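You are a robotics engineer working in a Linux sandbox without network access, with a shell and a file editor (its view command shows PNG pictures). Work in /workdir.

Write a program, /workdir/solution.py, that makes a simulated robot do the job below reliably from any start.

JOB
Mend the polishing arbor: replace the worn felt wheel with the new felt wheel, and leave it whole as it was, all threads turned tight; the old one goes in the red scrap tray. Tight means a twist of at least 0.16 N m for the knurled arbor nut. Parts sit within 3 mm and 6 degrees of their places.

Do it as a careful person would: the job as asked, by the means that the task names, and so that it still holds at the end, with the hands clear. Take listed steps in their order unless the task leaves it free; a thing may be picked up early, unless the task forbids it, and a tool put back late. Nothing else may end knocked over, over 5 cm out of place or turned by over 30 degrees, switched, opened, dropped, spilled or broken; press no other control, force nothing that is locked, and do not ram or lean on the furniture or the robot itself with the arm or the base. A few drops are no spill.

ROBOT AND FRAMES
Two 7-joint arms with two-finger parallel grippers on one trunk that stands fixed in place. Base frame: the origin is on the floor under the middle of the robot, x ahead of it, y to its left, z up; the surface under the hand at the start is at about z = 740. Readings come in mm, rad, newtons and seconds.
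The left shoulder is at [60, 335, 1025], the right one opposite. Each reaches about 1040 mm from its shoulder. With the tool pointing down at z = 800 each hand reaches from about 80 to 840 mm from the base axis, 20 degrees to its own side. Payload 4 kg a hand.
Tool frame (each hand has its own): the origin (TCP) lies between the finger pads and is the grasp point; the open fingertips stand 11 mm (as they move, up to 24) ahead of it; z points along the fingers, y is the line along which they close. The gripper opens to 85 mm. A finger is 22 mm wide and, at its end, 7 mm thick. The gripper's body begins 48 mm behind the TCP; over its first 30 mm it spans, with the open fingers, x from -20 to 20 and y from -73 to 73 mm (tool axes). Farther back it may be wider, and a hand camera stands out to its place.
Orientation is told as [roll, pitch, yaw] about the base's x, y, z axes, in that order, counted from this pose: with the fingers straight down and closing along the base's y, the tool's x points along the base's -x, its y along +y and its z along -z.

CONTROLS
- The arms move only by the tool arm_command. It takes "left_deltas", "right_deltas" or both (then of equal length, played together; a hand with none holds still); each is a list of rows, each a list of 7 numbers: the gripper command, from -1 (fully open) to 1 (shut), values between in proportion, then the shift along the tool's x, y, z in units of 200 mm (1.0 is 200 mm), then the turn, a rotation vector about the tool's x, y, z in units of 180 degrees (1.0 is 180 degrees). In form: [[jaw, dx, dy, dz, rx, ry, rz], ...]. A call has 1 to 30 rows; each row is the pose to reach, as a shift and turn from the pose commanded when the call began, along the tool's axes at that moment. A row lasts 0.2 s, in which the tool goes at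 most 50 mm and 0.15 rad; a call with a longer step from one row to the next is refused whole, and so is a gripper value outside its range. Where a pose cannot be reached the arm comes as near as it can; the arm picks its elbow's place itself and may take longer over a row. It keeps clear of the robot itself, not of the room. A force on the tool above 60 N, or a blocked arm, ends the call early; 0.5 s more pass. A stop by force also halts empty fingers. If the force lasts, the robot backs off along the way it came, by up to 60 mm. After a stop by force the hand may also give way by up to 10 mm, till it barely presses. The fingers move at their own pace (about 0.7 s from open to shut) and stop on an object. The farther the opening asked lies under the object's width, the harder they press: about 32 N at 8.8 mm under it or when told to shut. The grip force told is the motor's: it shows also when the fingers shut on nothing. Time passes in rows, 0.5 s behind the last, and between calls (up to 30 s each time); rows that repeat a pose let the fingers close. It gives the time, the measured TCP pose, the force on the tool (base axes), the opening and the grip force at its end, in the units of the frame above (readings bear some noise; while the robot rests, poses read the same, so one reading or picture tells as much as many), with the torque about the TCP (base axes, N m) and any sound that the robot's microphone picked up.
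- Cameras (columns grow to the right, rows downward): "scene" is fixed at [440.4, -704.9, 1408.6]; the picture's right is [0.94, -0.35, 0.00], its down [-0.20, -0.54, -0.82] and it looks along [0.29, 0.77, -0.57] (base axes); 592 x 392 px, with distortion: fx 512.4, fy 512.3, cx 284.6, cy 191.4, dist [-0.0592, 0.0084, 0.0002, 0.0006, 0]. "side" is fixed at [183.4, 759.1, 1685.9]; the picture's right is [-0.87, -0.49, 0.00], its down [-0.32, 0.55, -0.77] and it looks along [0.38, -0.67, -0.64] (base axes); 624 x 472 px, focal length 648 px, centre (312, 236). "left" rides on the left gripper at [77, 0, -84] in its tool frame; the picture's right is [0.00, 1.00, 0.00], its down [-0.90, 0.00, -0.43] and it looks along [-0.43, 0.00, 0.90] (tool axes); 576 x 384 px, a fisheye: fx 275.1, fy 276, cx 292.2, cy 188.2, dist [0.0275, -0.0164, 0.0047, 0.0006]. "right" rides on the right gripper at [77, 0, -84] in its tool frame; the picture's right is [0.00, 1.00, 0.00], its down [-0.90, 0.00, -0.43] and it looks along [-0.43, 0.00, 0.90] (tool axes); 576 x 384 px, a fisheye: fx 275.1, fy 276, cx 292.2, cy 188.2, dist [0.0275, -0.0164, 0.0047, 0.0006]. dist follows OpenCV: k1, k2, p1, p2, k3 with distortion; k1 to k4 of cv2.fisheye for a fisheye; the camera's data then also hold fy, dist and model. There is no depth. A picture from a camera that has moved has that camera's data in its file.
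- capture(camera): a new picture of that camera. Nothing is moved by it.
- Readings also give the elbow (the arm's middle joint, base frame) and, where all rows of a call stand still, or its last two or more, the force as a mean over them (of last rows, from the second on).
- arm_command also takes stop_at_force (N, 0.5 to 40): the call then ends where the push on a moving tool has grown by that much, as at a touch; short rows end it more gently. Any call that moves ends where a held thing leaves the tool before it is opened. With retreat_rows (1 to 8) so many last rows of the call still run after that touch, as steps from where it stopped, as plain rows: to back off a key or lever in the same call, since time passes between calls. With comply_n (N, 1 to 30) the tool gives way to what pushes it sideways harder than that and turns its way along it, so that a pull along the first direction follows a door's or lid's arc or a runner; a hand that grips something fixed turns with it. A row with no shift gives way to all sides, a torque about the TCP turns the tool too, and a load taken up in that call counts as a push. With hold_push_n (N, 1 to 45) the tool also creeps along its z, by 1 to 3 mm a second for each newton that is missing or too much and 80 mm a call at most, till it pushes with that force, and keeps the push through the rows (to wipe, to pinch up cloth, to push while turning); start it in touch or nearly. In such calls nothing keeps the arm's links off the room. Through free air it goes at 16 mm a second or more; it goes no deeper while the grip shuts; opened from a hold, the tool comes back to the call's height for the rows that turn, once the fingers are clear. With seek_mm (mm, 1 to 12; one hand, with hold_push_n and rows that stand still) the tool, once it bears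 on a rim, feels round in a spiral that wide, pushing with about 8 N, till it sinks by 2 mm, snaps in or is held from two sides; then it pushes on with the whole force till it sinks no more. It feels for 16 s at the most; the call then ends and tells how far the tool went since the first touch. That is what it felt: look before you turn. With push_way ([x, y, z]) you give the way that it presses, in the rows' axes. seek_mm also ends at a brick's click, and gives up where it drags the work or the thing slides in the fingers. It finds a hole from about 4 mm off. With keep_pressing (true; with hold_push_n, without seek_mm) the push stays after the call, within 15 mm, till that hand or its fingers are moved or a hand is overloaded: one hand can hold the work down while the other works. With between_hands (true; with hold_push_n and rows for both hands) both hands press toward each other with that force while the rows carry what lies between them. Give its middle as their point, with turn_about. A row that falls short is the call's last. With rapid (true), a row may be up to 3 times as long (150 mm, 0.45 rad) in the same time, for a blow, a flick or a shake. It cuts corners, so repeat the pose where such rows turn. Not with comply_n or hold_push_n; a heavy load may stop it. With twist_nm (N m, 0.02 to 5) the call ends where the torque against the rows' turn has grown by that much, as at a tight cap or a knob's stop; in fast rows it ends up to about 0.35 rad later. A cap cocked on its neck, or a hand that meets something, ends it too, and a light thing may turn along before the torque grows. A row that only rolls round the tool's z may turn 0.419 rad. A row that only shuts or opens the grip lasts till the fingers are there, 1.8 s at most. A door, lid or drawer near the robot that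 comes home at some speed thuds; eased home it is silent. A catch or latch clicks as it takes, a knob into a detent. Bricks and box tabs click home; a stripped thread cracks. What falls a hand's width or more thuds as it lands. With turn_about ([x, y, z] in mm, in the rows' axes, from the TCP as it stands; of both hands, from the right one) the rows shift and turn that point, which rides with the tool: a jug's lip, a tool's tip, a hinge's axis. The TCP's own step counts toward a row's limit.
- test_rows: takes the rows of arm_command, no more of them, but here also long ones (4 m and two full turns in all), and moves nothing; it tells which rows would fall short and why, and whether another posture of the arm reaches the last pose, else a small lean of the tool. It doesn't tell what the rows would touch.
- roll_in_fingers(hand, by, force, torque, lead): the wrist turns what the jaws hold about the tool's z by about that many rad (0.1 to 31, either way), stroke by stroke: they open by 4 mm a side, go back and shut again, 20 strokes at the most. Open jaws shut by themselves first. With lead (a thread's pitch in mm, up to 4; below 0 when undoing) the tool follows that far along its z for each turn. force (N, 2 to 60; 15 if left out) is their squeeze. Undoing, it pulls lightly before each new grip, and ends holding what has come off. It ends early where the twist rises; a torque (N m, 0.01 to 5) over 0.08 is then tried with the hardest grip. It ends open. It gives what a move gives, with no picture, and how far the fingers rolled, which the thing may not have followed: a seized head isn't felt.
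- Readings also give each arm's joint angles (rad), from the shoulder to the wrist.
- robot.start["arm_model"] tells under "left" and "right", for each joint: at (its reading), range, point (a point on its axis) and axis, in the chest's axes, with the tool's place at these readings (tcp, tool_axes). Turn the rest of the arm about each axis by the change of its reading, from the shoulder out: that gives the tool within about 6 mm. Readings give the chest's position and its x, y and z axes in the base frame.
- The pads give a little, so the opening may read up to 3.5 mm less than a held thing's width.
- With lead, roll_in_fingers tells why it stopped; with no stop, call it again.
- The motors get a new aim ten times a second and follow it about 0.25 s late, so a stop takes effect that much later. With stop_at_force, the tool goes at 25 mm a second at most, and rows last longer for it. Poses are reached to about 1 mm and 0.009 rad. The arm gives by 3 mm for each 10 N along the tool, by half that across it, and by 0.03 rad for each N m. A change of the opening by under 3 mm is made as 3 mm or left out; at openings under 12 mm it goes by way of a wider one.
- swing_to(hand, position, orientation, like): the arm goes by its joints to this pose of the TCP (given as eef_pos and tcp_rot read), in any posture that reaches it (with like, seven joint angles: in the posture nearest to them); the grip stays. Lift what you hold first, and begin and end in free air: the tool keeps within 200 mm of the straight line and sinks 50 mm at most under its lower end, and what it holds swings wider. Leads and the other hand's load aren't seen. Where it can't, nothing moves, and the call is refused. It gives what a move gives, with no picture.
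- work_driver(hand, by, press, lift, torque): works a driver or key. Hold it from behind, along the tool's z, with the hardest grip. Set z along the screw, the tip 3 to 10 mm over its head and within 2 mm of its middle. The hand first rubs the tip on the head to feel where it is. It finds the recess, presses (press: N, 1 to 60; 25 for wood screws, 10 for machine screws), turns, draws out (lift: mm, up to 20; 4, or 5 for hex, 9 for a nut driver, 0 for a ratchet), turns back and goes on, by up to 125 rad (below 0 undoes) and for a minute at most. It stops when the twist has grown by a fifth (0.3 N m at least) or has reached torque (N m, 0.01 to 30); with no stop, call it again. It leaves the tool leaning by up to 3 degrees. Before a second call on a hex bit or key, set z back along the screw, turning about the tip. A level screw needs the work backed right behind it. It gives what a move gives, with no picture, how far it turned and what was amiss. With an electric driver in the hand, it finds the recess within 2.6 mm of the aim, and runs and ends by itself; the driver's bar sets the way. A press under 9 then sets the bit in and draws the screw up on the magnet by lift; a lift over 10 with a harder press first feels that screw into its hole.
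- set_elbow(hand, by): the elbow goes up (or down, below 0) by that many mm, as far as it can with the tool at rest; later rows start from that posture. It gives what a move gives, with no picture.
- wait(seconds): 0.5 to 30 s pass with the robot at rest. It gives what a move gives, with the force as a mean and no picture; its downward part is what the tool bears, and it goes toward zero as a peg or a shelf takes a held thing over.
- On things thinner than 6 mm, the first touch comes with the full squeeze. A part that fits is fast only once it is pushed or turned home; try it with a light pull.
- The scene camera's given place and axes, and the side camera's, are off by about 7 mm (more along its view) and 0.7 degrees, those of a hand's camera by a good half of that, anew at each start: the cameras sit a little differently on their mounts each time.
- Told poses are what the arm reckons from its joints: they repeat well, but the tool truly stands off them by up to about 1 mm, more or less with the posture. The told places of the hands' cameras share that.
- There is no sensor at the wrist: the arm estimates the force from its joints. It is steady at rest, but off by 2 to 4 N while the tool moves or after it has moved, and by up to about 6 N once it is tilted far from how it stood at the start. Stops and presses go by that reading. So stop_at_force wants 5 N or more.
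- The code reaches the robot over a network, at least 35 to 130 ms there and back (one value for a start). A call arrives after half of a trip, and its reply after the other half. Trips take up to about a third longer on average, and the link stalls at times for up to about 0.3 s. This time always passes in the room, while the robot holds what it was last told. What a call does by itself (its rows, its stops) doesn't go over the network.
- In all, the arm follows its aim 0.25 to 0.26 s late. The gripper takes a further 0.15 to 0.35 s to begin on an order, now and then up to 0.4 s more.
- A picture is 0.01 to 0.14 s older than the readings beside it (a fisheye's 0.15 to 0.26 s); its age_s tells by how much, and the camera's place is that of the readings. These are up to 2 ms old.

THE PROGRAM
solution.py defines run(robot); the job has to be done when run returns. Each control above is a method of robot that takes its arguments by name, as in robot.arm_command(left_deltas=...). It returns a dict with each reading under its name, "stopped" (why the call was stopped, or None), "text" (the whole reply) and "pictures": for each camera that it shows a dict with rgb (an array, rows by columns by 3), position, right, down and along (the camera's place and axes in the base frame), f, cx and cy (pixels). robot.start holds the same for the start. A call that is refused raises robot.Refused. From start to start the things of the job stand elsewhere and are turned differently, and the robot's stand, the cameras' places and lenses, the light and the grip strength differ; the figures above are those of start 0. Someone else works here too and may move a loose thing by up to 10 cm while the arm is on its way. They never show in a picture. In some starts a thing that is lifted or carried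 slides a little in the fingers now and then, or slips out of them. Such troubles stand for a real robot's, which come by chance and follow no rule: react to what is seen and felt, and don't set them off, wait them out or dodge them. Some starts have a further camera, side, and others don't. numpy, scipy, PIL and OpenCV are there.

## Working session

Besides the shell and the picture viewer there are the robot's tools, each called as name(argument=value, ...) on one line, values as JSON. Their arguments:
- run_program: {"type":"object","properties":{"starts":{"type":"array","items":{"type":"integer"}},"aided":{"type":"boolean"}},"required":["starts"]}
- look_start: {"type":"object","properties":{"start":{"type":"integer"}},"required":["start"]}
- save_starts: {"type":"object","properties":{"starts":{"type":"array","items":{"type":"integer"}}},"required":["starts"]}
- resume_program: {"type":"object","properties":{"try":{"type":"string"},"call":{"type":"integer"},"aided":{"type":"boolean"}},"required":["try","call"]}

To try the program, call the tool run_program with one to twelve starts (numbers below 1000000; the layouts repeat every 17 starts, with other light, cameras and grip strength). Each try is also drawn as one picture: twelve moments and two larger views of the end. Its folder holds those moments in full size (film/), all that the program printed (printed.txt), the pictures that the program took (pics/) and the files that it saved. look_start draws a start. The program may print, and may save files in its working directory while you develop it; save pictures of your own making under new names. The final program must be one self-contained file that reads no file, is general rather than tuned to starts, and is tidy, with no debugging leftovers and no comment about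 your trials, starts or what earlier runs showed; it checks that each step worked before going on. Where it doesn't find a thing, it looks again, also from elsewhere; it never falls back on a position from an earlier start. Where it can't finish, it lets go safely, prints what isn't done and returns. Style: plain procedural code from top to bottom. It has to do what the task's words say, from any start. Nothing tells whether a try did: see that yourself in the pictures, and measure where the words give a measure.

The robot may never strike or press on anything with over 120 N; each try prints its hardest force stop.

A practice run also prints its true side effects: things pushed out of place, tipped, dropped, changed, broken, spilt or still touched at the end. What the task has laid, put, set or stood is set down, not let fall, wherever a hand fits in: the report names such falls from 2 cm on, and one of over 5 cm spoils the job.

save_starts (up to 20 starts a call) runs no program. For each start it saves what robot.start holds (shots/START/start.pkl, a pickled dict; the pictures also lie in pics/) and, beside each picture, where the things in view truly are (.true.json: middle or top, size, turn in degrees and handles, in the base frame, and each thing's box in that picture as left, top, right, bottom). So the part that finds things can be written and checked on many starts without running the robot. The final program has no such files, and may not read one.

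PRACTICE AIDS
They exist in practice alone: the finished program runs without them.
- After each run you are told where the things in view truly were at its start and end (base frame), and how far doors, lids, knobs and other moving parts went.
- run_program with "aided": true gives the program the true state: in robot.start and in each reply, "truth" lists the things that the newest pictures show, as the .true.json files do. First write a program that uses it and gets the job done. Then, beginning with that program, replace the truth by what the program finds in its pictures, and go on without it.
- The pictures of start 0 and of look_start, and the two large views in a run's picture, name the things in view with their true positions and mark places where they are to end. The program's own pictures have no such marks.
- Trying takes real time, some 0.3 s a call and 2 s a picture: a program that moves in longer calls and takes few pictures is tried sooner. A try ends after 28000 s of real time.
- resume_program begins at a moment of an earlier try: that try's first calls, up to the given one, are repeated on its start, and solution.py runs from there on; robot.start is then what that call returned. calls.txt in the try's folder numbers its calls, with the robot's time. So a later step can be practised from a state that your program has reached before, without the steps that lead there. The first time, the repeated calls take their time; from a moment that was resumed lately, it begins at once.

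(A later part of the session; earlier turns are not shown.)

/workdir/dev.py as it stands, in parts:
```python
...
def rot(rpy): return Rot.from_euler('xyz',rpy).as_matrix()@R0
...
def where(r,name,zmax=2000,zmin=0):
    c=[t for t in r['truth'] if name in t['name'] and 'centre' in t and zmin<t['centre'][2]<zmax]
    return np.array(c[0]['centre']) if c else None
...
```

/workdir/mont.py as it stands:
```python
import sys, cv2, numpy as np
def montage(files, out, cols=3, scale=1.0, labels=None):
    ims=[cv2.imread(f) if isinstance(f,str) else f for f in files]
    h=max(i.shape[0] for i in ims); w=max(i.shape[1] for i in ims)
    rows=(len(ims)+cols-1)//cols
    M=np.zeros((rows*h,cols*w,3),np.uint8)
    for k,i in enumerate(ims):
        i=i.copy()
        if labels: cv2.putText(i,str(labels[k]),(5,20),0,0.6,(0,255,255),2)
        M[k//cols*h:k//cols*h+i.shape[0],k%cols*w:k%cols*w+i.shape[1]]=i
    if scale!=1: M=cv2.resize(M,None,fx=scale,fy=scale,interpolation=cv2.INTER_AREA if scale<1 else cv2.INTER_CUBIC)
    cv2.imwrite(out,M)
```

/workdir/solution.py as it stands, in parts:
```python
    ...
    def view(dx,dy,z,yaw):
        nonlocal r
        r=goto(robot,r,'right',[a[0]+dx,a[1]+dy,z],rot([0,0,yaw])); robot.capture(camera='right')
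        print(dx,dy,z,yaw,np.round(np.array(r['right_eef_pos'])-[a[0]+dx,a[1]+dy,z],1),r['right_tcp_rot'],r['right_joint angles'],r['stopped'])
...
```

run_program(starts=[17,20,22,25,30,32,33,26], aided=true)

```text
start 17: the program ran to its end; ended at 35 s after 31 calls; force stops 0; side effects: none; picture: runs/007_start17/film.png
truly, at the start (base frame, mm): sisal wheel middle [700.0, -100.0, 806.0], turned -90.0 degrees; new felt wheel middle [775.0, -41.0, 747.0], turned 0.0 degrees; cotton wheel middle [700.0, -100.0, 854.0], turned -90.0 degrees; arbor flange middle [700.0, -100.0, 865.0], turned -90.0 degrees; knurled arbor nut middle [700.0, -100.0, 879.0], turned -90.0 degrees; worn felt wheel middle [700.0, -100.0, 830.0], turned -90.0 degrees; red scrap tray top [740.0, 150.0, 744.0], turned -90.0 degrees; steel test ball middle [566.0, 155.0, 752.0], turned -116.0 degrees; odds tin middle [566.0, 155.0, 749.0], turned -116.0 degrees
truly, at the end (base frame, mm): sisal wheel middle [700.0, -100.0, 806.0], turned -90.0 degrees; new felt wheel middle [775.0, -41.0, 747.0], turned 0.0 degrees; cotton wheel middle [700.0, -100.0, 854.0], turned -90.0 degrees; arbor flange middle [700.0, -100.0, 865.0], turned -90.0 degrees; knurled arbor nut middle [700.0, -100.0, 879.0], turned -90.0 degrees; worn felt wheel middle [700.0, -100.0, 830.0], turned -90.0 degrees; red scrap tray top [740.0, 150.0, 744.0], turned -90.0 degrees; leaflet middle [939.0, -168.0, 873.0], turned -95.0 degrees; scrap tray middle [740.0, 150.0, 755.0], turned -90.0 degrees; steel test ball middle [566.0, 155.0, 752.0], turned -116.0 degrees; odds tin middle [566.0, 155.0, 749.0], turned -116.0 degrees
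-30 -30 960 0 [ 0.2  0.  -0.3] [0.0, -0.005, 0.0] [0.305, 0.89, -0.03, 0.745, 0.024, 1.501, 2.817] None
0 0 912 0 [0.  0.  1.2] [0.0, 0.002, 0.0] [0.335, 1.056, -0.03, 0.545, 0.026, 1.541, 2.791] None
0 -50 915 0 [0.  0.  0.1] [0.0, 0.002, 0.0] [0.26, 0.993, -0.042, 0.674, 0.035, 1.477, 2.855] None
-20 40 915 0 [-0.2 -0.2 -0.9] [0.0, 0.002, 0.0] [0.396, 1.04, -0.049, 0.578, 0.042, 1.525, 2.719] None
0 -20 930 -1.0 [0.  0.1 0.7] [0.002, -0.002, -0.999] [0.351, 1.018, 0.134, 0.571, -0.112, 1.555, 1.866] None
0 0 912 -1.57 [ 0.6  0.  -0.3] [0.0, 0.0, -1.571] [0.393, 1.056, 0.208, 0.552, -0.18, 1.545, 1.285] None
-40 -10 915 -2.4 [-1.   0.3  0.3] [0.0, 0.003, -2.398] [0.49, 0.909, 0.374, 0.881, -0.298, 1.391, 0.543] None
0 0 912 -3.14 [ 0.8 -0.3 -0.1] [0.003, -0.005, 3.14] [0.456, 1.075, 0.48, 0.541, -0.415, 1.581, -0.216] None
-40 -20 960 -3.14 [-0.6 -0.5 -0.4] [0.002, 0.003, 3.14] [0.508, 0.885, 0.49, 0.808, -0.372, 1.511, -0.162] None
0 0 912 -1.57 [ 0.   0.6 -0.1] [0.0, 0.0, -1.566] [0.394, 1.052, 0.204, 0.559, -0.178, 1.539, 1.29] None
0 0 912 0 [ 0.3 -0.1  0.3] [0.005, 0.0, 0.0] [0.337, 1.052, -0.014, 0.553, 0.007, 1.534, 2.798] None

start 20: the program ran to its end; ended at 35 s after 31 calls; force stops 0; side effects: none; picture: runs/007_start20/film.png
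truly, at the start (base frame, mm): sisal wheel middle [700.0, -100.0, 806.0], turned -90.0 degrees; new felt wheel middle [786.0, -7.0, 747.0], turned -69.0 degrees; cotton wheel middle [700.0, -100.0, 854.0], turned -90.0 degrees; arbor flange middle [700.0, -100.0, 865.0], turned -90.0 degrees; knurled arbor nut middle [700.0, -100.0, 879.0], turned -90.0 degrees; worn felt wheel middle [700.0, -100.0, 830.0], turned -90.0 degrees; red scrap tray top [740.0, 150.0, 744.0], turned -90.0 degrees; steel test ball middle [599.0, 316.0, 752.0], turned -120.0 degrees; odds tin middle [599.0, 316.0, 749.0], turned -120.0 degrees
truly, at the end (base frame, mm): sisal wheel middle [700.0, -100.0, 806.0], turned -90.0 degrees; new felt wheel middle [786.0, -7.0, 747.0], turned -69.0 degrees; cotton wheel middle [700.0, -100.0, 854.0], turned -90.0 degrees; arbor flange middle [700.0, -100.0, 865.0], turned -90.0 degrees; knurled arbor nut middle [700.0, -100.0, 879.0], turned -90.0 degrees; worn felt wheel middle [700.0, -100.0, 830.0], turned -90.0 degrees; red scrap tray top [740.0, 150.0, 744.0], turned -90.0 degrees; leaflet middle [962.0, -15.0, 873.0], turned -89.0 degrees; scrap tray middle [740.0, 150.0, 755.0], turned -90.0 degrees; steel test ball middle [599.0, 316.0, 752.0], turned -120.0 degrees; odds tin middle [599.0, 316.0, 749.0], turned -120.0 degrees
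-30 -30 960 0 [-0.1  0.1 -0.1] [-0.001, 0.0, -0.002] [0.058, 1.037, -0.967, 0.712, 0.791, 1.639, 2.512] None
0 0 912 0 [-0.6  0.1  0.3] [-0.002, 0.0, 0.007] [0.164, 1.161, -0.922, 0.531, 0.822, 1.635, 2.567] None
0 -50 915 0 [ 0.2  0.6 -0.3] [0.007, -0.003, 0.002] [0.035, 1.126, -0.977, 0.661, 0.843, 1.593, 2.573] None
-20 40 915 0 [ 0.2 -0.5 -0.6] [-0.002, 0.0, -0.002] [0.216, 1.152, -0.937, 0.557, 0.831, 1.632, 2.482] None
0 -20 930 -1.0 [0.6 0.3 0. ] [-0.004, -0.002, -1.002] [0.148, 1.122, -0.841, 0.524, 0.742, 1.649, 1.609] None
0 0 912 -1.57 [ 0.  -0.1  0.2] [-0.003, 0.002, -1.569] [0.187, 1.134, -0.756, 0.525, 0.667, 1.609, 1.033] None
-40 -10 915 -2.4 [-0.2  0.1  0.4] [0.002, 0.002, -2.4] [0.122, 0.986, -0.672, 0.846, 0.552, 1.447, 0.129] None
0 0 912 -3.14 [-0.3 -0.1 -0.3] [0.002, 0.002, -3.142] [0.23, 1.093, -0.506, 0.546, 0.447, 1.56, -0.483] None
-40 -20 960 -3.14 [ 0.2 -0.1  0.2] [-0.004, -0.002, -3.14] [0.148, 0.935, -0.581, 0.763, 0.454, 1.536, -0.534] None
0 0 912 -1.57 [ 0.1 -0.7 -0.2] [-0.005, 0.0, -1.569] [0.192, 1.133, -0.735, 0.522, 0.651, 1.607, 1.038] None
0 0 912 0 [ 0.2  0.3 -0.1] [0.002, -0.005, 0.0] [0.161, 1.155, -0.911, 0.541, 0.812, 1.623, 2.56] None

start 22: the program ran to its end; ended at 35 s after 31 calls; force stops 0; side effects: none; picture: runs/007_start22/film.png
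truly, at the start (base frame, mm): sisal wheel middle [550.0, 0.0, 806.0], turned -90.0 degrees; new felt wheel middle [428.0, -193.0, 747.0], turned 44.0 degrees; cotton wheel middle [550.0, 0.0, 854.0], turned -90.0 degrees; arbor flange middle [550.0, 0.0, 865.0], turned -90.0 degrees; knurled arbor nut middle [550.0, 0.0, 879.0], turned -90.0 degrees; worn felt wheel middle [550.0, 0.0, 830.0], turned -90.0 degrees; red scrap tray top [590.0, 250.0, 744.0], turned -90.0 degrees
truly, at the end (base frame, mm): sisal wheel middle [550.0, 0.0, 806.0], turned -90.0 degrees; new felt wheel middle [428.0, -193.0, 747.0], turned 44.0 degrees; cotton wheel middle [550.0, 0.0, 854.0], turned -90.0 degrees; arbor flange middle [550.0, 0.0, 865.0], turned -90.0 degrees; knurled arbor nut middle [550.0, 0.0, 879.0], turned -90.0 degrees; worn felt wheel middle [550.0, 0.0, 830.0], turned -90.0 degrees; red scrap tray top [590.0, 250.0, 744.0], turned -90.0 degrees; leaflet middle [835.0, -18.0, 873.0], turned -79.0 degrees; scrap tray middle [590.0, 250.0, 755.0], turned -90.0 degrees; steel test ball middle [634.0, 378.0, 752.0], turned -102.0 degrees; odds tin middle [634.0, 378.0, 749.0], turned -102.0 degrees
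-30 -30 960 0 [ 0.1  0.2 -0.3] [-0.005, 0.004, 0.0] [0.326, 0.691, -0.485, 1.222, 0.316, 1.307, 2.342] None
0 0 912 0 [ 0.3 -0.2 -0.1] [0.002, -0.004, 0.002] [0.375, 0.822, -0.463, 1.126, 0.351, 1.264, 2.33] None
0 -50 915 0 [-1.1  0.   0. ] [0.0, 0.003, 0.0] [0.288, 0.756, -0.449, 1.241, 0.321, 1.215, 2.4] None
-20 40 915 0 [ 1.   0.4 -0.1] [0.0, 0.003, 0.0] [0.468, 0.84, -0.44, 1.072, 0.333, 1.297, 2.274] None
0 -20 930 -1.0 [ 0.2 -0.8  0.1] [0.004, 0.0, -1.002] [0.449, 0.744, -0.229, 1.155, 0.161, 1.255, 1.471] None
0 0 912 -1.57 [-0.2  0.4  0.6] [-0.004, -0.004, -1.571] [0.546, 0.782, -0.094, 1.124, 0.072, 1.244, 0.934] None
-40 -10 915 -2.4 [-0.2  0.6  0. ] [0.002, 0.002, -2.4] [0.684, 0.679, 0.119, 1.312, -0.08, 1.154, 0.183] None
0 0 912 -3.14 [-0.2 -0.5 -0.7] [0.002, -0.002, -3.142] [0.73, 0.78, 0.288, 1.143, -0.213, 1.248, -0.452] None
-40 -20 960 -3.14 [-0.4 -0.7 -0.1] [-0.002, 0.002, -3.14] [0.761, 0.63, 0.295, 1.267, -0.182, 1.267, -0.464] None
0 0 912 -1.57 [ 0.6  0.6 -0.2] [-0.002, 0.002, -1.572] [0.553, 0.78, -0.075, 1.127, 0.054, 1.236, 0.944] None
0 0 912 0 [-0.1 -0.3  0.3] [0.002, -0.003, 0.005] [0.391, 0.815, -0.429, 1.127, 0.325, 1.26, 2.351] None

start 25: the program ran to its end; ended at 35 s after 31 calls; force stops 0; side effects: none; picture: runs/007_start25/film.png
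truly, at the start (base frame, mm): sisal wheel middle [700.0, -150.0, 806.0], turned -90.0 degrees; new felt wheel middle [573.0, -196.0, 747.0], turned 67.0 degrees; cotton wheel middle [700.0, -150.0, 854.0], turned -90.0 degrees; arbor flange middle [700.0, -150.0, 865.0], turned -90.0 degrees; knurled arbor nut middle [700.0, -150.0, 879.0], turned -90.0 degrees; worn felt wheel middle [700.0, -150.0, 830.0], turned -90.0 degrees; red scrap tray top [740.0, 100.0, 744.0], turned -90.0 degrees; steel test ball middle [581.0, 252.0, 752.0], turned -78.0 degrees; odds tin middle [581.0, 252.0, 749.0], turned -78.0 degrees
truly, at the end (base frame, mm): sisal wheel middle [700.0, -150.0, 806.0], turned -90.0 degrees; new felt wheel middle [573.0, -196.0, 747.0], turned 67.0 degrees; cotton wheel middle [700.0, -150.0, 854.0], turned -90.0 degrees; arbor flange middle [700.0, -150.0, 865.0], turned -90.0 degrees; knurled arbor nut middle [700.0, -150.0, 879.0], turned -90.0 degrees; worn felt wheel middle [700.0, -150.0, 830.0], turned -90.0 degrees; red scrap tray top [740.0, 100.0, 744.0], turned -90.0 degrees; scrap tray middle [740.0, 100.0, 755.0], turned -90.0 degrees; leaflet middle [1012.0, -273.0, 873.0], turned -103.0 degrees; steel test ball middle [581.0, 252.0, 752.0], turned -78.0 degrees; odds tin middle [581.0, 252.0, 749.0], turned -78.0 degrees
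-30 -30 960 0 [ 0.5 -0.3  0.7] [0.0, -0.004, 0.0] [-0.075, 1.03, -1.072, 0.808, 0.855, 1.627, 2.525] None
0 0 912 0 [ 0.   0.5 -0.3] [0.002, 0.002, 0.0] [0.033, 1.143, -1.019, 0.658, 0.885, 1.609, 2.56] None
0 -50 915 0 [-0.1 -0.2  0.7] [0.002, 0.002, 0.0] [-0.073, 1.112, -1.023, 0.742, 0.869, 1.583, 2.601] None
-20 40 915 0 [ 0.2 -0.6 -0.1] [-0.002, -0.003, -0.002] [0.077, 1.124, -1.031, 0.714, 0.888, 1.593, 2.466] None
0 -20 930 -1.0 [-0.1  0.3 -0.1] [-0.004, -0.002, -0.998] [0.021, 1.091, -0.915, 0.656, 0.782, 1.609, 1.62] None
0 0 912 -1.57 [ 0.   0.3 -0.5] [0.002, 0.001, -1.569] [0.061, 1.093, -0.815, 0.672, 0.702, 1.548, 1.04] None
-40 -10 915 -2.4 [ 0.3 -0.1  0. ] [-0.002, 0.002, -2.403] [0.009, 0.958, -0.716, 0.937, 0.572, 1.412, 0.166] None
0 0 912 -3.14 [ 0.   0.2 -0.4] [0.002, -0.004, -3.138] [0.126, 1.045, -0.538, 0.665, 0.461, 1.51, -0.443] None
-40 -20 960 -3.14 [-0.7  0.2  0.4] [0.0, 0.003, -3.138] [0.044, 0.888, -0.595, 0.867, 0.454, 1.485, -0.483] None
0 0 912 -1.57 [ 0.5 -0.3  0.1] [0.0, 0.003, -1.574] [0.063, 1.094, -0.812, 0.661, 0.696, 1.555, 1.042] None
0 0 912 0 [-0.1 -0.4 -0.6] [-0.002, -0.001, 0.0] [0.031, 1.134, -1.004, 0.67, 0.873, 1.599, 2.559] None

start 30: the program ran to its end; ended at 35 s after 31 calls; force stops 0; side effects: none; picture: runs/007_start30/film.png
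truly, at the start (base frame, mm): arbor flange middle [650.0, 0.0, 794.0], turned -90.0 degrees; sisal wheel middle [650.0, 0.0, 806.0], turned -90.0 degrees; arbor spacer middle [650.0, 0.0, 818.0], turned -90.0 degrees; new felt wheel middle [511.0, -136.0, 747.0], turned -137.0 degrees; arbor spacer middle [650.0, 0.0, 842.0], turned -90.0 degrees; cotton wheel middle [650.0, 0.0, 854.0], turned -90.0 degrees; arbor flange middle [650.0, 0.0, 865.0], turned -90.0 degrees; knurled arbor nut middle [650.0, 0.0, 879.0], turned -90.0 degrees; worn felt wheel middle [650.0, 0.0, 830.0], turned -90.0 degrees; red scrap tray top [690.0, 250.0, 744.0], turned -90.0 degrees
truly, at the end (base frame, mm): arbor flange middle [650.0, 0.0, 794.0], turned -90.0 degrees; sisal wheel middle [650.0, 0.0, 806.0], turned -90.0 degrees; arbor spacer middle [650.0, 0.0, 818.0], turned -90.0 degrees; new felt wheel middle [511.0, -136.0, 747.0], turned -137.0 degrees; arbor spacer middle [650.0, 0.0, 842.0], turned -90.0 degrees; cotton wheel middle [650.0, 0.0, 854.0], turned -90.0 degrees; arbor flange middle [650.0, 0.0, 865.0], turned -90.0 degrees; knurled arbor nut middle [650.0, 0.0, 879.0], turned -90.0 degrees; worn felt wheel middle [650.0, 0.0, 830.0], turned -90.0 degrees; red scrap tray top [690.0, 250.0, 744.0], turned -90.0 degrees; scrap tray middle [690.0, 250.0, 755.0], turned -90.0 degrees; leaflet middle [955.0, 63.0, 873.0], turned -80.0 degrees; steel test ball middle [734.0, 391.0, 752.0], turned -76.0 degrees; odds tin middle [734.0, 391.0, 749.0], turned -76.0 degrees
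-30 -30 960 0 [-0.1  0.8 -0.5] [0.002, 0.0, 0.007] [0.536, 0.871, 0.129, 0.787, -0.101, 1.489, 2.705] None
0 0 912 0 [ 0.3 -0.6  0.4] [-0.003, 0.003, -0.002] [0.539, 1.04, 0.124, 0.581, -0.105, 1.529, 2.667] None
0 -50 915 0 [-0.1 -0.2 -0.4] [0.002, -0.002, -0.002] [0.492, 0.944, 0.152, 0.78, -0.124, 1.421, 2.754] None
-20 40 915 0 [-0.2  0.6  0.1] [0.0, -0.002, 0.0] [0.607, 1.047, 0.136, 0.557, -0.117, 1.541, 2.606] None
0 -20 930 -1.0 [ 0.6 -0.6  0.3] [0.001, 0.0, -0.998] [0.567, 0.995, 0.311, 0.634, -0.26, 1.536, 1.758] None
0 0 912 -1.57 [-1.  -0.  -0.6] [-0.004, 0.0, -1.571] [0.607, 1.044, 0.38, 0.597, -0.328, 1.539, 1.175] None
-40 -10 915 -2.4 [ 0.3  0.5 -0.1] [0.001, 0.0, -2.4] [0.73, 0.925, 0.545, 0.894, -0.429, 1.414, 0.433] None
0 0 912 -3.14 [-0.1 -0.6  0.1] [0.002, 0.0, -3.142] [0.67, 1.063, 0.637, 0.609, -0.545, 1.567, -0.323] None
-40 -20 960 -3.14 [ 0.3  0.1 -0.1] [0.002, 0.0, -3.14] [0.75, 0.906, 0.686, 0.826, -0.52, 1.543, -0.265] None
0 0 912 -1.57 [ 0.   0.6 -0.1] [0.004, -0.002, -1.571] [0.613, 1.04, 0.389, 0.604, -0.33, 1.531, 1.175] None
0 0 912 0 [-0.1  0.2  0.4] [0.003, 0.0, 0.003] [0.543, 1.031, 0.14, 0.6, -0.124, 1.513, 2.681] None

start 32: the program ran to its end; ended at 36 s after 31 calls; force stops 0; side effects: none; picture: runs/007_start32/film.png
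truly, at the start (base frame, mm): sisal wheel middle [700.0, -50.0, 806.0], turned -90.0 degrees; new felt wheel middle [678.0, -196.0, 747.0], turned 62.0 degrees; cotton wheel middle [700.0, -50.0, 854.0], turned -90.0 degrees; arbor flange middle [700.0, -50.0, 865.0], turned -90.0 degrees; knurled arbor nut middle [700.0, -50.0, 879.0], turned -90.0 degrees; worn felt wheel middle [700.0, -50.0, 830.0], turned -90.0 degrees; red scrap tray top [740.0, 200.0, 744.0], turned -90.0 degrees
truly, at the end (base frame, mm): sisal wheel middle [700.0, -50.0, 806.0], turned -90.0 degrees; new felt wheel middle [678.0, -196.0, 747.0], turned 62.0 degrees; cotton wheel middle [700.0, -50.0, 854.0], turned -90.0 degrees; arbor flange middle [700.0, -50.0, 865.0], turned -90.0 degrees; knurled arbor nut middle [700.0, -50.0, 879.0], turned -90.0 degrees; worn felt wheel middle [700.0, -50.0, 830.0], turned -90.0 degrees; red scrap tray top [740.0, 200.0, 744.0], turned -90.0 degrees; leaflet middle [972.0, 48.0, 873.0], turned -105.0 degrees; scrap tray middle [740.0, 200.0, 755.0], turned -90.0 degrees; steel test ball middle [786.0, 329.0, 752.0], turned -86.0 degrees; odds tin middle [786.0, 329.0, 749.0], turned -86.0 degrees
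-30 -30 960 0 [ 0.2 -0.1  0.3] [-0.003, -0.005, -0.002] [0.386, 0.956, -0.014, 0.606, 0.017, 1.576, 2.747] None
0 0 912 0 [-0.5  0.3 -0.2] [0.0, 0.002, 0.007] [0.408, 1.161, -0.014, 0.319, 0.012, 1.663, 2.735] None
0 -50 915 0 [-0.3 -0.6  0.3] [0.0, 0.002, -0.003] [0.335, 1.054, -0.026, 0.541, 0.021, 1.548, 2.791] None
-20 40 915 0 [-0.1  0.4  0.1] [0.003, -0.004, -0.002] [0.469, 1.145, -0.028, 0.344, 0.023, 1.648, 2.66] None
0 -20 930 -1.0 [ 0.7 -0.4 -0.1] [-0.003, -0.004, -0.998] [0.394, 1.121, 0.065, 0.347, -0.054, 1.676, 1.772] None
0 0 912 -1.57 [-0.4  0.8 -0.1] [-0.002, 0.005, -1.573] [0.426, 1.155, 0.11, 0.328, -0.106, 1.66, 1.178] None
-40 -10 915 -2.4 [ 0.4 -1.2  0.1] [0.0, 0.003, -2.393] [0.508, 0.963, 0.276, 0.749, -0.229, 1.449, 0.428] None
0 0 912 -3.14 [-0.1 -0.3 -1.1] [0.003, -0.004, 3.136] [0.463, 1.166, 0.368, 0.316, -0.339, 1.684, -0.354] None
-40 -20 960 -3.14 [0.  0.1 0.7] [-0.004, 0.003, -3.136] [0.515, 0.939, 0.372, 0.663, -0.3, 1.567, -0.284] None
0 0 912 -1.57 [-0.2  0.2  0.2] [0.003, -0.005, -1.574] [0.433, 1.154, 0.129, 0.33, -0.113, 1.66, 1.178] None
0 0 912 0 [0.  0.1 0. ] [0.002, 0.002, 0.005] [0.405, 1.162, -0.033, 0.316, 0.03, 1.665, 2.731] None

start 33: the program ran to its end; ended at 37 s after 31 calls; force stops 0; side effects: none; picture: runs/007_start33/film.png
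truly, at the start (base frame, mm): arbor flange middle [550.0, -100.0, 794.0], turned -90.0 degrees; sisal wheel middle [550.0, -100.0, 806.0], turned -90.0 degrees; arbor spacer middle [550.0, -100.0, 818.0], turned -90.0 degrees; new felt wheel middle [462.0, -287.0, 747.0], turned 137.0 degrees; cotton wheel middle [550.0, -100.0, 854.0], turned -90.0 degrees; arbor flange middle [550.0, -100.0, 865.0], turned -90.0 degrees; knurled arbor nut middle [550.0, -100.0, 879.0], turned -90.0 degrees; worn felt wheel middle [550.0, -100.0, 830.0], turned -90.0 degrees; red scrap tray top [590.0, 150.0, 744.0], turned -90.0 degrees; leaflet middle [773.0, -202.0, 873.0], turned -91.0 degrees
truly, at the end (base frame, mm): arbor flange middle [550.0, -100.0, 794.0], turned -90.0 degrees; sisal wheel middle [550.0, -100.0, 806.0], turned -90.0 degrees; arbor spacer middle [550.0, -100.0, 818.0], turned -90.0 degrees; new felt wheel middle [462.0, -287.0, 747.0], turned 137.0 degrees; cotton wheel middle [550.0, -100.0, 854.0], turned -90.0 degrees; arbor flange middle [550.0, -100.0, 865.0], turned -90.0 degrees; knurled arbor nut middle [550.0, -100.0, 879.0], turned -90.0 degrees; worn felt wheel middle [550.0, -100.0, 830.0], turned -90.0 degrees; red scrap tray top [590.0, 150.0, 744.0], turned -90.0 degrees; leaflet middle [773.0, -202.0, 873.0], turned -91.0 degrees; scrap tray middle [590.0, 150.0, 755.0], turned -90.0 degrees; steel test ball middle [542.0, 269.0, 752.0], turned -81.0 degrees; odds tin middle [542.0, 269.0, 749.0], turned -81.0 degrees
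-30 -30 960 0 [ 0.5 -0.8  1.3] [-0.002, -0.002, 0.002] [-0.18, 0.805, -1.162, 1.41, 0.738, 1.398, 2.155] None
0 0 912 0 [-0.4  0.3 -0.2] [0.004, 0.002, 0.0] [-0.073, 0.918, -1.086, 1.333, 0.799, 1.351, 2.138] None
0 -50 915 0 [-0.5  0.2 -0.1] [0.004, 0.002, 0.0] [-0.201, 0.894, -1.122, 1.407, 0.803, 1.335, 2.19] None
-20 40 915 0 [ 0.3 -0.5 -0.8] [-0.005, 0.0, 0.002] [0.019, 0.911, -1.073, 1.323, 0.794, 1.358, 2.061] None
0 -20 930 -1.0 [0.3 0.3 0.3] [0.002, 0.0, -0.998] [-0.049, 0.791, -0.885, 1.342, 0.611, 1.286, 1.29] None
0 0 912 -1.57 [-0.2  0.3 -0.1] [0.0, -0.005, -1.571] [0.056, 0.784, -0.74, 1.337, 0.534, 1.225, 0.74] None
-40 -10 915 -2.4 [ 0.4 -0.2  0.1] [0.0, 0.004, -2.402] [0.124, 0.637, -0.545, 1.504, 0.353, 1.096, -0.003] None
0 0 912 -3.14 [-0.1 -0.2 -0.3] [-0.002, -0.002, -3.136] [0.236, 0.693, -0.36, 1.347, 0.246, 1.145, -0.614] None
-40 -20 960 -3.14 [ 0.1 -0.1  0.1] [-0.002, 0.0, 3.138] [0.201, 0.546, -0.379, 1.445, 0.206, 1.189, -0.609] None
0 0 912 -1.57 [-0.5  0.3  0.1] [-0.002, -0.007, -1.567] [0.065, 0.778, -0.724, 1.335, 0.522, 1.225, 0.752] None
0 0 912 0 [-0.1  0.3 -0.3] [0.005, -0.003, 0.0] [-0.073, 0.911, -1.079, 1.34, 0.796, 1.34, 2.138] None

start 26: the program ran to its end; ended at 35 s after 31 calls; force stops 0; side effects: none; picture: runs/007_start26/film.png
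truly, at the start (base frame, mm): sisal wheel middle [650.0, -100.0, 806.0], turned -90.0 degrees; new felt wheel middle [523.0, -76.0, 747.0], turned -158.0 degrees; cotton wheel middle [650.0, -100.0, 854.0], turned -90.0 degrees; arbor flange middle [650.0, -100.0, 865.0], turned -90.0 degrees; knurled arbor nut middle [650.0, -100.0, 879.0], turned -90.0 degrees; worn felt wheel middle [650.0, -100.0, 830.0], turned -90.0 degrees; red scrap tray top [690.0, 150.0, 744.0], turned -90.0 degrees; steel test ball middle [524.0, 260.0, 752.0], turned -76.0 degrees; odds tin middle [524.0, 260.0, 749.0], turned -76.0 degrees; scrap tray middle [690.0, 150.0, 755.0], turned -90.0 degrees
truly, at the end (base frame, mm): sisal wheel middle [650.0, -100.0, 806.0], turned -90.0 degrees; new felt wheel middle [523.0, -76.0, 747.0], turned -158.0 degrees; cotton wheel middle [650.0, -100.0, 854.0], turned -90.0 degrees; arbor flange middle [650.0, -100.0, 865.0], turned -90.0 degrees; knurled arbor nut middle [650.0, -100.0, 879.0], turned -90.0 degrees; worn felt wheel middle [650.0, -100.0, 830.0], turned -90.0 degrees; red scrap tray top [690.0, 150.0, 744.0], turned -90.0 degrees; leaflet middle [900.0, -175.0, 873.0], turned -101.0 degrees; scrap tray middle [690.0, 150.0, 755.0], turned -90.0 degrees; steel test ball middle [524.0, 260.0, 752.0], turned -76.0 degrees; odds tin middle [524.0, 260.0, 749.0], turned -76.0 degrees
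-30 -30 960 0 [-0.4  0.1 -0.3] [0.0, -0.002, -0.002] [0.038, 0.857, -0.749, 1.009, 0.546, 1.45, 2.484] None
0 0 912 0 [-0.9 -0.2  0.8] [-0.002, 0.004, 0.007] [0.122, 0.984, -0.712, 0.883, 0.581, 1.438, 2.492] None
0 -50 915 0 [0.  0.5 0. ] [-0.002, 0.002, -0.002] [0.019, 0.944, -0.721, 0.969, 0.572, 1.403, 2.536] None
-20 40 915 0 [-0.1 -0.3 -1. ] [0.0, -0.003, -0.003] [0.19, 0.97, -0.702, 0.902, 0.571, 1.422, 2.412] None
0 -20 930 -1.0 [ 0.5 -0.3  0.4] [0.002, 0.005, -1.0] [0.136, 0.916, -0.543, 0.894, 0.422, 1.421, 1.587] None
0 0 912 -1.57 [ 0.3  0.5 -0.4] [0.0, -0.002, -1.569] [0.218, 0.929, -0.414, 0.888, 0.335, 1.379, 1.031] None
-40 -10 915 -2.4 [-0.2 -0.2  0.8] [0.0, 0.0, -2.398] [0.264, 0.791, -0.243, 1.115, 0.18, 1.255, 0.251] None
0 0 912 -3.14 [ 0.3 -0.2 -0.4] [-0.003, -0.003, -3.14] [0.342, 0.894, -0.065, 0.897, 0.047, 1.354, -0.391] None
-40 -20 960 -3.14 [-0.8  0.1 -0.5] [0.0, 0.004, -3.139] [0.332, 0.733, -0.068, 1.059, 0.049, 1.347, -0.393] None
0 0 912 -1.57 [ 0.2 -0.5  0.3] [-0.003, -0.002, -1.569] [0.223, 0.925, -0.389, 0.887, 0.312, 1.381, 1.044] None
0 0 912 0 [-0.3  0.2  0. ] [0.002, -0.004, -0.002] [0.119, 0.983, -0.714, 0.89, 0.583, 1.428, 2.48] None
```

```bash
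cd /workdir; cat > t2.py <<'E'
import pickle, glob
from mont import *
ims=[];lab=[]
for s in (17,20,25,33):
    L=pickle.load(open(f'runs/007_start{s}/log.pkl','rb'))
    P=[list(r['pictures'].values())[0]['rgb'][:,:,::-1] for n,k,r in L if n=='capture']
    for i in (1,3,5): ims.append(P[i]); lab.append(f'{s}/{i}')
montage(ims,'v/a.png',3,labels=lab)
E
python3 t2.py
```

```text
(no output)
```

View /workdir/v/a.png

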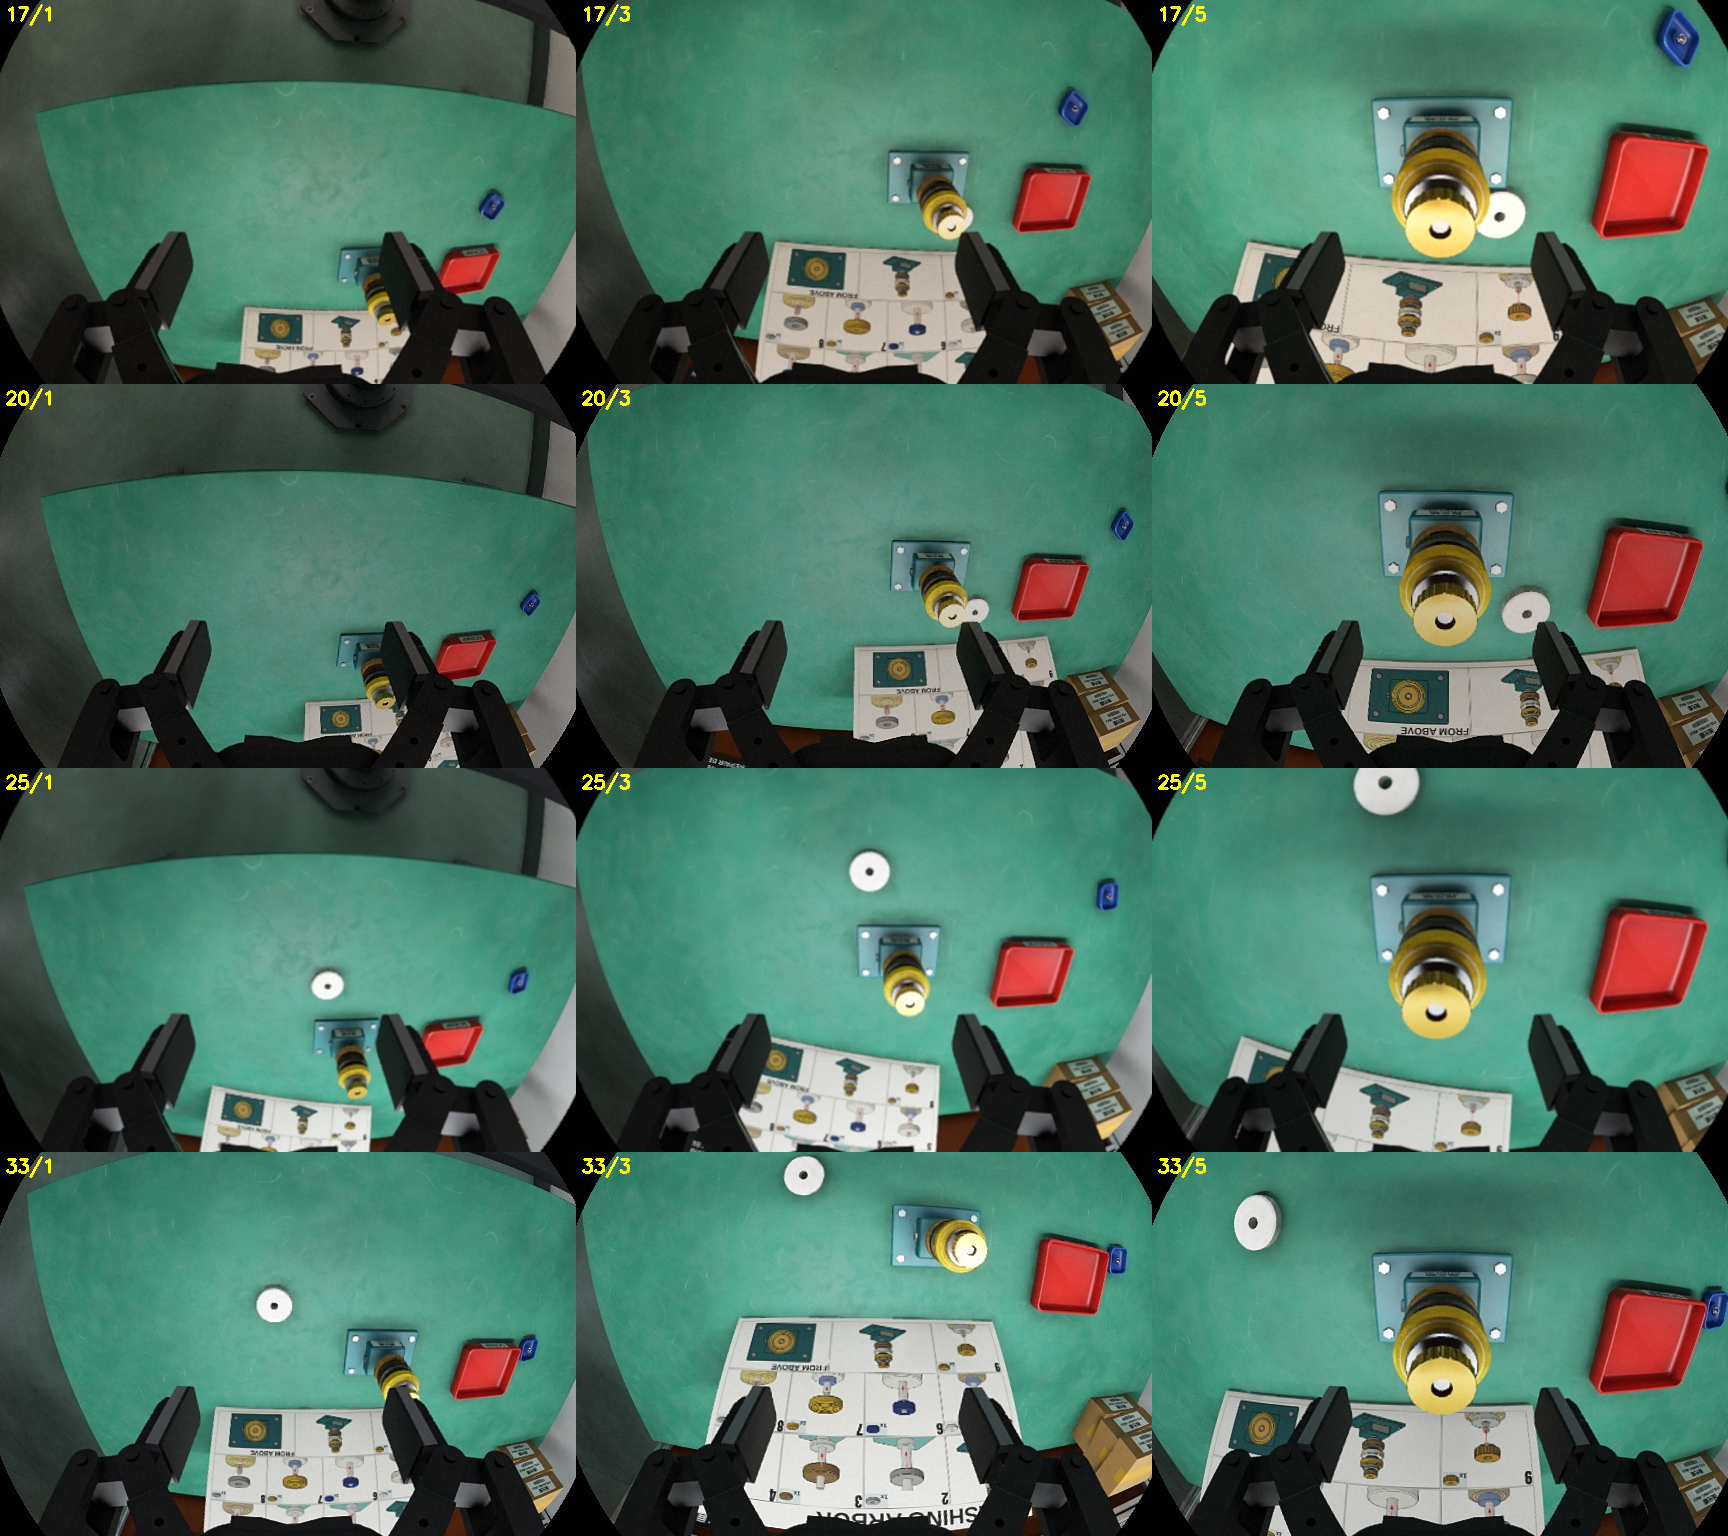

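```bash
cd /workdir; mkdir -p src; cat > src/a_vision.py <<'E'
"""Mends the polishing arbor: swaps the worn felt wheel for the new one and tightens the nut again."""

import cv2
import numpy as np
from scipy.optimize import least_squares
from scipy.spatial.transform import Rotation

# ---------------------------------------------------------------- the job's measures (mm, rad, N)

TABLE = 740.0
SPINDLE_TOP = TABLE + 145
NUT_TOP = TABLE + 148
TRAY_FLOOR = TABLE + 4
TRAY_RIM = TABLE + 30
PITCH = 1.5

# Outer radius, bore radius, thickness, and the height of the underside when seated on the arbor.
PARTS = {
    "nut": dict(radius=17.0, bore=5.2, thick=17.0, seat=TABLE + 131),
    "flange": dict(radius=20.0, bore=6.0, thick=9.0, seat=TABLE + 121),
    "cotton wheel": dict(radius=28.0, bore=6.0, thick=14.0, seat=TABLE + 107),
    "spacer": dict(radius=15.0, bore=6.0, thick=10.0, seat=TABLE + 97),
    "worn wheel": dict(radius=28.0, bore=6.0, thick=14.0, seat=TABLE + 83),
    "new wheel": dict(radius=28.0, bore=6.0, thick=14.0, seat=TABLE + 83),
}

UP = np.array([0.0, 0.0, 1.0])


# ---------------------------------------------------------------- pictures

def make_view(picture, mount):
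    """A picture with its camera's pose, put right by the mount's error (shift, turn; camera axes)."""
    axes = np.array([picture["right"], picture["down"], picture["along"]], float)
    return dict(picture, position=np.array(picture["position"], float) + mount[:3] @ axes,
                axes=Rotation.from_rotvec(mount[3:]).as_matrix().T @ axes, told=picture)


def project(view, points):
    """Pixels of base-frame points; what lies behind the camera falls outside the picture."""
    q = (np.asarray(points, float) - view["position"]) @ view["axes"].T
    side = np.maximum(np.hypot(q[..., 0], q[..., 1]), 1e-9)
    angle = np.arctan2(side, q[..., 2])
    k = view.get("dist", np.zeros(5))
    if view.get("model") == "fisheye":
        a2 = angle ** 2
        out, limit = angle * (1 + a2 * (k[0] + a2 * (k[1] + a2 * (k[2] + a2 * k[3])))), 1.08
    else:
        t = np.tan(np.minimum(angle, 1.0))
        out, limit = t * (1 + k[0] * t ** 2 + k[1] * t ** 4), 0.95
    u = view["cx"] + view["f"] * out * q[..., 0] / side
    v = view["cy"] + view.get("fy", view["f"]) * out * q[..., 1] / side
    return np.where((angle < limit)[..., None], np.stack([u, v], -1), -100.0)


def colours(view, points):
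    """Colours at a 2-D array of base-frame points, and which of the points are in the picture."""
    pixels = project(view, points).astype(np.float32)
    rows, cols = view["rgb"].shape[:2]
    inside = ((pixels >= 0) & (pixels <= [cols - 1, rows - 1])).all(-1)
    rgb = cv2.remap(view["rgb"].astype(np.float32), pixels, None, cv2.INTER_CUBIC, borderMode=cv2.BORDER_REPLICATE)
    return np.clip(rgb, 0, 255), inside


def level_grid(xs, ys, z):
    x, y = np.meshgrid(xs, ys, indexing="ij")
    return np.stack([x, y, np.full(x.shape, float(z))], -1)


def is_table(rgb):
    r, g, b = np.moveaxis(rgb, -1, 0)
    depth = (g - r) / (g + 8)
    return (g - b > 0.08 * (g - r)) & (g - b < 0.75 * (g - r)) & ((depth > 0.33) | ((depth > 0.14) & (g > 105)))


def is_yellow(rgb):
    r, g, b = np.moveaxis(rgb, -1, 0)
    return (r > 70) & (g > 0.72 * r) & (g < 1.1 * r) & (b < 0.6 * g)


def is_red(rgb):
    r, g, b = np.moveaxis(rgb, -1, 0)
    return (r > 60) & (g < 0.55 * r) & (b < 0.55 * r) & (b > 0.7 * g - 6)


def round_spots(view, near, reach, z, radius):
    """Places within reach of near where a level circle of that radius shows at height z, best first."""
    step = 0.5 if reach <= 40 else 1.0
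    span = np.arange(-reach - radius - 4, reach + radius + 4, step)
    grid = level_grid(near[0] + span, near[1] + span, z)
    rgb, inside = colours(view, grid)
    rgb = cv2.GaussianBlur(np.sqrt(rgb), (0, 0), 0.7 / step)
    gx, gy = np.gradient(rgb, step, axis=(0, 1))
    xx, yy, xy = (gx * gx).sum(-1), (gy * gy).sum(-1), (gx * gy).sum(-1)
    weight = inside / (xx + yy + 0.15)
    size = int((radius + 3) / step)
    kx, ky = np.mgrid[-size:size + 1, -size:size + 1] * step
    band = np.exp(-0.5 * ((np.hypot(kx, ky) - radius) / 0.8) ** 2)
    band, twice = band / band.sum(), 2 * np.arctan2(ky, kx)
    score = (cv2.filter2D((xx - yy) * weight, -1, band * np.cos(twice), borderType=cv2.BORDER_CONSTANT)
             + cv2.filter2D(2 * xy * weight, -1, band * np.sin(twice), borderType=cv2.BORDER_CONSTANT))
    score[np.linalg.norm(grid[..., :2] - np.asarray(near)[:2], axis=-1) > reach] = 0
    peaks = (score == cv2.dilate(score, np.ones((int(9 / step), int(9 / step))))) & (score > 0.25)
    return list(grid[peaks][np.argsort(-score[peaks])][:8])


def fit_circle(view, centre, radius, slack=2.0):
    """Fits a level circle to the colour edges near it. Gives its centre, its radius and the share of it seen."""
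    turn = np.linspace(0, 2 * np.pi, 90, endpoint=False)
    spokes = np.stack([np.cos(turn), np.sin(turn), 0 * turn], -1)
    design = np.column_stack([spokes[:, :2], np.ones(len(turn))])
    centre = np.array(centre, float)
    grain = np.linalg.norm(centre - view["position"]) / view["f"]
    for width in (slack, 0.7 * slack, 0.5 * slack, 0.5 * slack):
        offsets = np.linspace(-1, 1, 33) * (width + 1.5 * grain)
        rgb, inside = colours(view, centre + spokes[:, None] * (radius + offsets)[:, None])
        rgb = cv2.GaussianBlur(rgb, (7, 1), 1.5, sigmaY=0.01)
        slope = np.linalg.norm(np.gradient(rgb, offsets, axis=1), axis=-1) * grain
        best = np.argmax(slope * np.exp(-0.5 * (offsets / (width + grain)) ** 2), axis=1)
        around = np.abs(offsets - offsets[best][:, None]) < 1.2 * grain
        peak = (slope * around).max(1)
        weights = around * np.maximum(slope - 0.6 * peak[:, None], 1e-6)
        edge = (weights * offsets).sum(1) / weights.sum(1)
        trust = inside.all(1) * np.clip((peak - 4) / 12, 1e-3, 1)
        change = np.zeros(3)
        for scale in (4, 2, 1, 0.6, 0.5, 0.5):
            w = np.sqrt(trust / (1 + ((edge - design @ change) / (scale * grain)) ** 2) ** 2)
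            change = np.linalg.lstsq(design * w[:, None], edge * w, rcond=None)[0]
        centre[:2] += change[:2]
        radius += change[2]
    seen = np.mean((np.abs(edge - design @ change) < 0.8 * grain + 0.1) & (trust > 0.2))
    return centre, radius, seen
E
cat > t3.py <<'E'
import pickle, glob, sys
exec(open('src/a_vision.py').read())
from dev import rot
from mont import montage
np.set_printoptions(precision=2,suppress=True,linewidth=200)
Z=np.zeros(6)
ims=[]
for s in (17,20,22,25,26,30,32,33):
    L=pickle.load(open(f'runs/007_start{s}/log.pkl','rb'))
    a=np.array([t for t in L[0][2]['truth'] if 'nut' in t['name']][0]['centre']); a[2]=888
    P=[(list(r['pictures'].values())[0],L[i-1][2]) for i,(n,k,r) in enumerate(L) if n=='capture']
    obs=[]
    for p,r in P[4:]:
        v=make_view(p,Z)
        c=round_spots(v,a,25,888,17)[0]
        c,R,seen=fit_circle(v,c,17)
        c2,R2,seen2=fit_circle(v,c,5.2,1)
        Rt=rot(r['right_tcp_rot'])
        obs.append((p,project(v,c),R,R2,c2-c,seen,seen2))
        if s==17: print(c-a,round(R,2),round(seen,2),c2-c,round(R2,2),round(seen2,2),'cam',Rt.T@(p['position']-r['right_eef_pos']))
    def res(x):
        out=[project(make_view(o[0],x[:6]),[x[6],x[7],888])-o[1] for o in obs]
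        return np.r_[np.concatenate(out)/0.5,x[:3]/4,x[3:6]/0.007]
    x=least_squares(res,np.r_[Z,a[:2]],x_scale=[1,1,1,.003,.003,.003,1,1]).x
    RR=[fit_circle(make_view(o[0],x[:6]),[x[6],x[7],888],17) for o in obs]
    print(s,'mount',x[:3],np.degrees(x[3:6]),'axis err',x[6:]-a[:2],'rms px',np.std(res(x)[:-6]*.5).round(2),'R',np.array([q[1] for q in RR]),'seen',min(q[2] for q in RR).round(2))
    if s==17: print(np.array([q[0][:2]-x[6:] for q in RR]).T)
    g=level_grid(np.arange(200,1100,2.),np.arange(-600,600,2.),740); clear=np.zeros(g.shape[:2],bool)
    for p,r in P:
        rgb,ins=colours(make_view(p,x[:6]),g); clear|=ins&is_table(rgb)
    ims.append(cv2.cvtColor(clear[::-1,::-1].astype(np.uint8)*255,cv2.COLOR_GRAY2BGR))
montage(ims,'v/a.png',4,scale=0.6)
E
python3 t3.py
```

```text
[-3.7  -1.77  0.  ] 16.94 0.98 [-0.2  -0.04  0.  ] 5.13 0.92 cam [ 78.37   0.3  -85.89]
[-2.95 -2.15  0.  ] 16.95 0.96 [-0.19  0.02  0.  ] 5.34 0.94 cam [ 77.97   0.1  -85.24]
[-3.89 -1.25  0.  ] 16.8 0.84 [-0.23 -0.11  0.  ] 5.26 0.9 cam [ 77.97   0.5  -85.44]
[-2.82 -2.99  0.  ] 16.9 0.76 [-0.12  0.04  0.  ] 5.26 0.97 cam [ 77.87   0.6  -85.54]
[-6.09  1.62  0.  ] 16.9 0.94 [-0.23  0.31  0.  ] 5.32 0.92 cam [ 78.23  -0.99 -85.56]
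[-5.67  2.9   0.  ] 16.92 0.96 [-0.01  0.17  0.  ] 5.36 0.93 cam [ 77.6   -1.42 -85.6 ]
[-2.59  5.41  0.  ] 16.91 0.78 [-0.05 -0.07  0.  ] 5.25 0.91 cam [ 76.22  -1.2  -85.57]
[-1.04  5.27  0.  ] 16.82 0.86 [-0.    0.06  0.  ] 5.4 1.0 cam [ 75.27  -0.66 -85.88]
[0.89 5.88 0.  ] 17.45 0.68 [-0.49 -0.31  0.  ] 4.89 0.94 cam [ 75.46  -0.35 -85.87]
[-5.21  3.37  0.  ] 16.81 0.96 [-0.03  0.19  0.  ] 5.33 0.96 cam [ 77.61  -1.13 -85.4 ]
[-3.66 -2.08  0.  ] 16.86 0.94 [-0.23 -0.03  0.  ] 5.31 0.98 cam [ 78.4    0.13 -85.7 ]
17 mount [3.01 1.19 3.53] [-0.24  0.26  0.16] axis err [-1.96  1.58] rms px 0.39 R [16.75 16.61 16.51 16.55 16.6  16.57 16.57 16.48 17.42 16.47 16.52] seen 0.59
[[ 0.14  0.44 -0.25  0.02 -0.05 -0.06 -0.09 -0.5   0.39  0.4  -0.26]
 [ 0.08 -0.12 -0.18 -0.08  0.21 -0.1  -0.11  0.01 -0.34  0.4  -0.05]]
20 mount [ -4.77   5.97 -16.38] [2.14 1.33 2.79] axis err [ 1.23 -1.63] rms px 5.44 R [19.89 17.23 16.28 16.8  17.54 18.92 18.76 19.49 18.24 18.88 17.42] seen 0.42
22 mount [ 3.09 -3.43  6.48] [-0.24 -0.14 -0.41] axis err [ 0.02 -1.41] rms px 0.3 R [16.7  16.48 16.5  16.69 16.59 16.44 16.38 16.4  17.53 16.48 16.53] seen 0.64
25 mount [ 7.22 -2.68 -2.01] [ 0.48 -1.08  0.61] axis err [1.51 0.74] rms px 3.57 R [17.01 17.1  16.83 16.98 17.01 16.99 18.09 18.66 17.84 17.05 17.01] seen 0.4
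26 mount [6.74 3.55 1.8 ] [ 0.36 -0.88  0.67] axis err [ 1.1  -1.98] rms px 3.79 R [16.91 17.03 16.98 16.95 17.02 16.96 17.83 19.16 18.06 17.04 16.99] seen 0.37
30 mount [ 3.95  2.49 -4.94] [ 0.82 -1.06 -0.02] axis err [ 3.67 -0.38] rms px 3.38 R [16.91 17.19 16.95 17.08 16.99 17.01 17.91 19.35 18.2  17.05 17.08] seen 0.47
32 mount [ 4.44  5.53 -3.55] [ 1.18 -0.63  0.32] axis err [ 3.45 -1.75] rms px 3.93 R [17.02 17.28 17.03 17.04 17.17 17.11 17.1  19.28 18.39 17.11 17.18] seen 0.44
33 mount [ 3.11  1.63 -2.56] [ 0.17 -0.83  0.22] axis err [ 2.62 -1.89] rms px 3.63 R [16.82 17.09 16.97 17.15 17.05 17.07 17.55 19.08 18.08 17.11 17.03] seen 0.44
```

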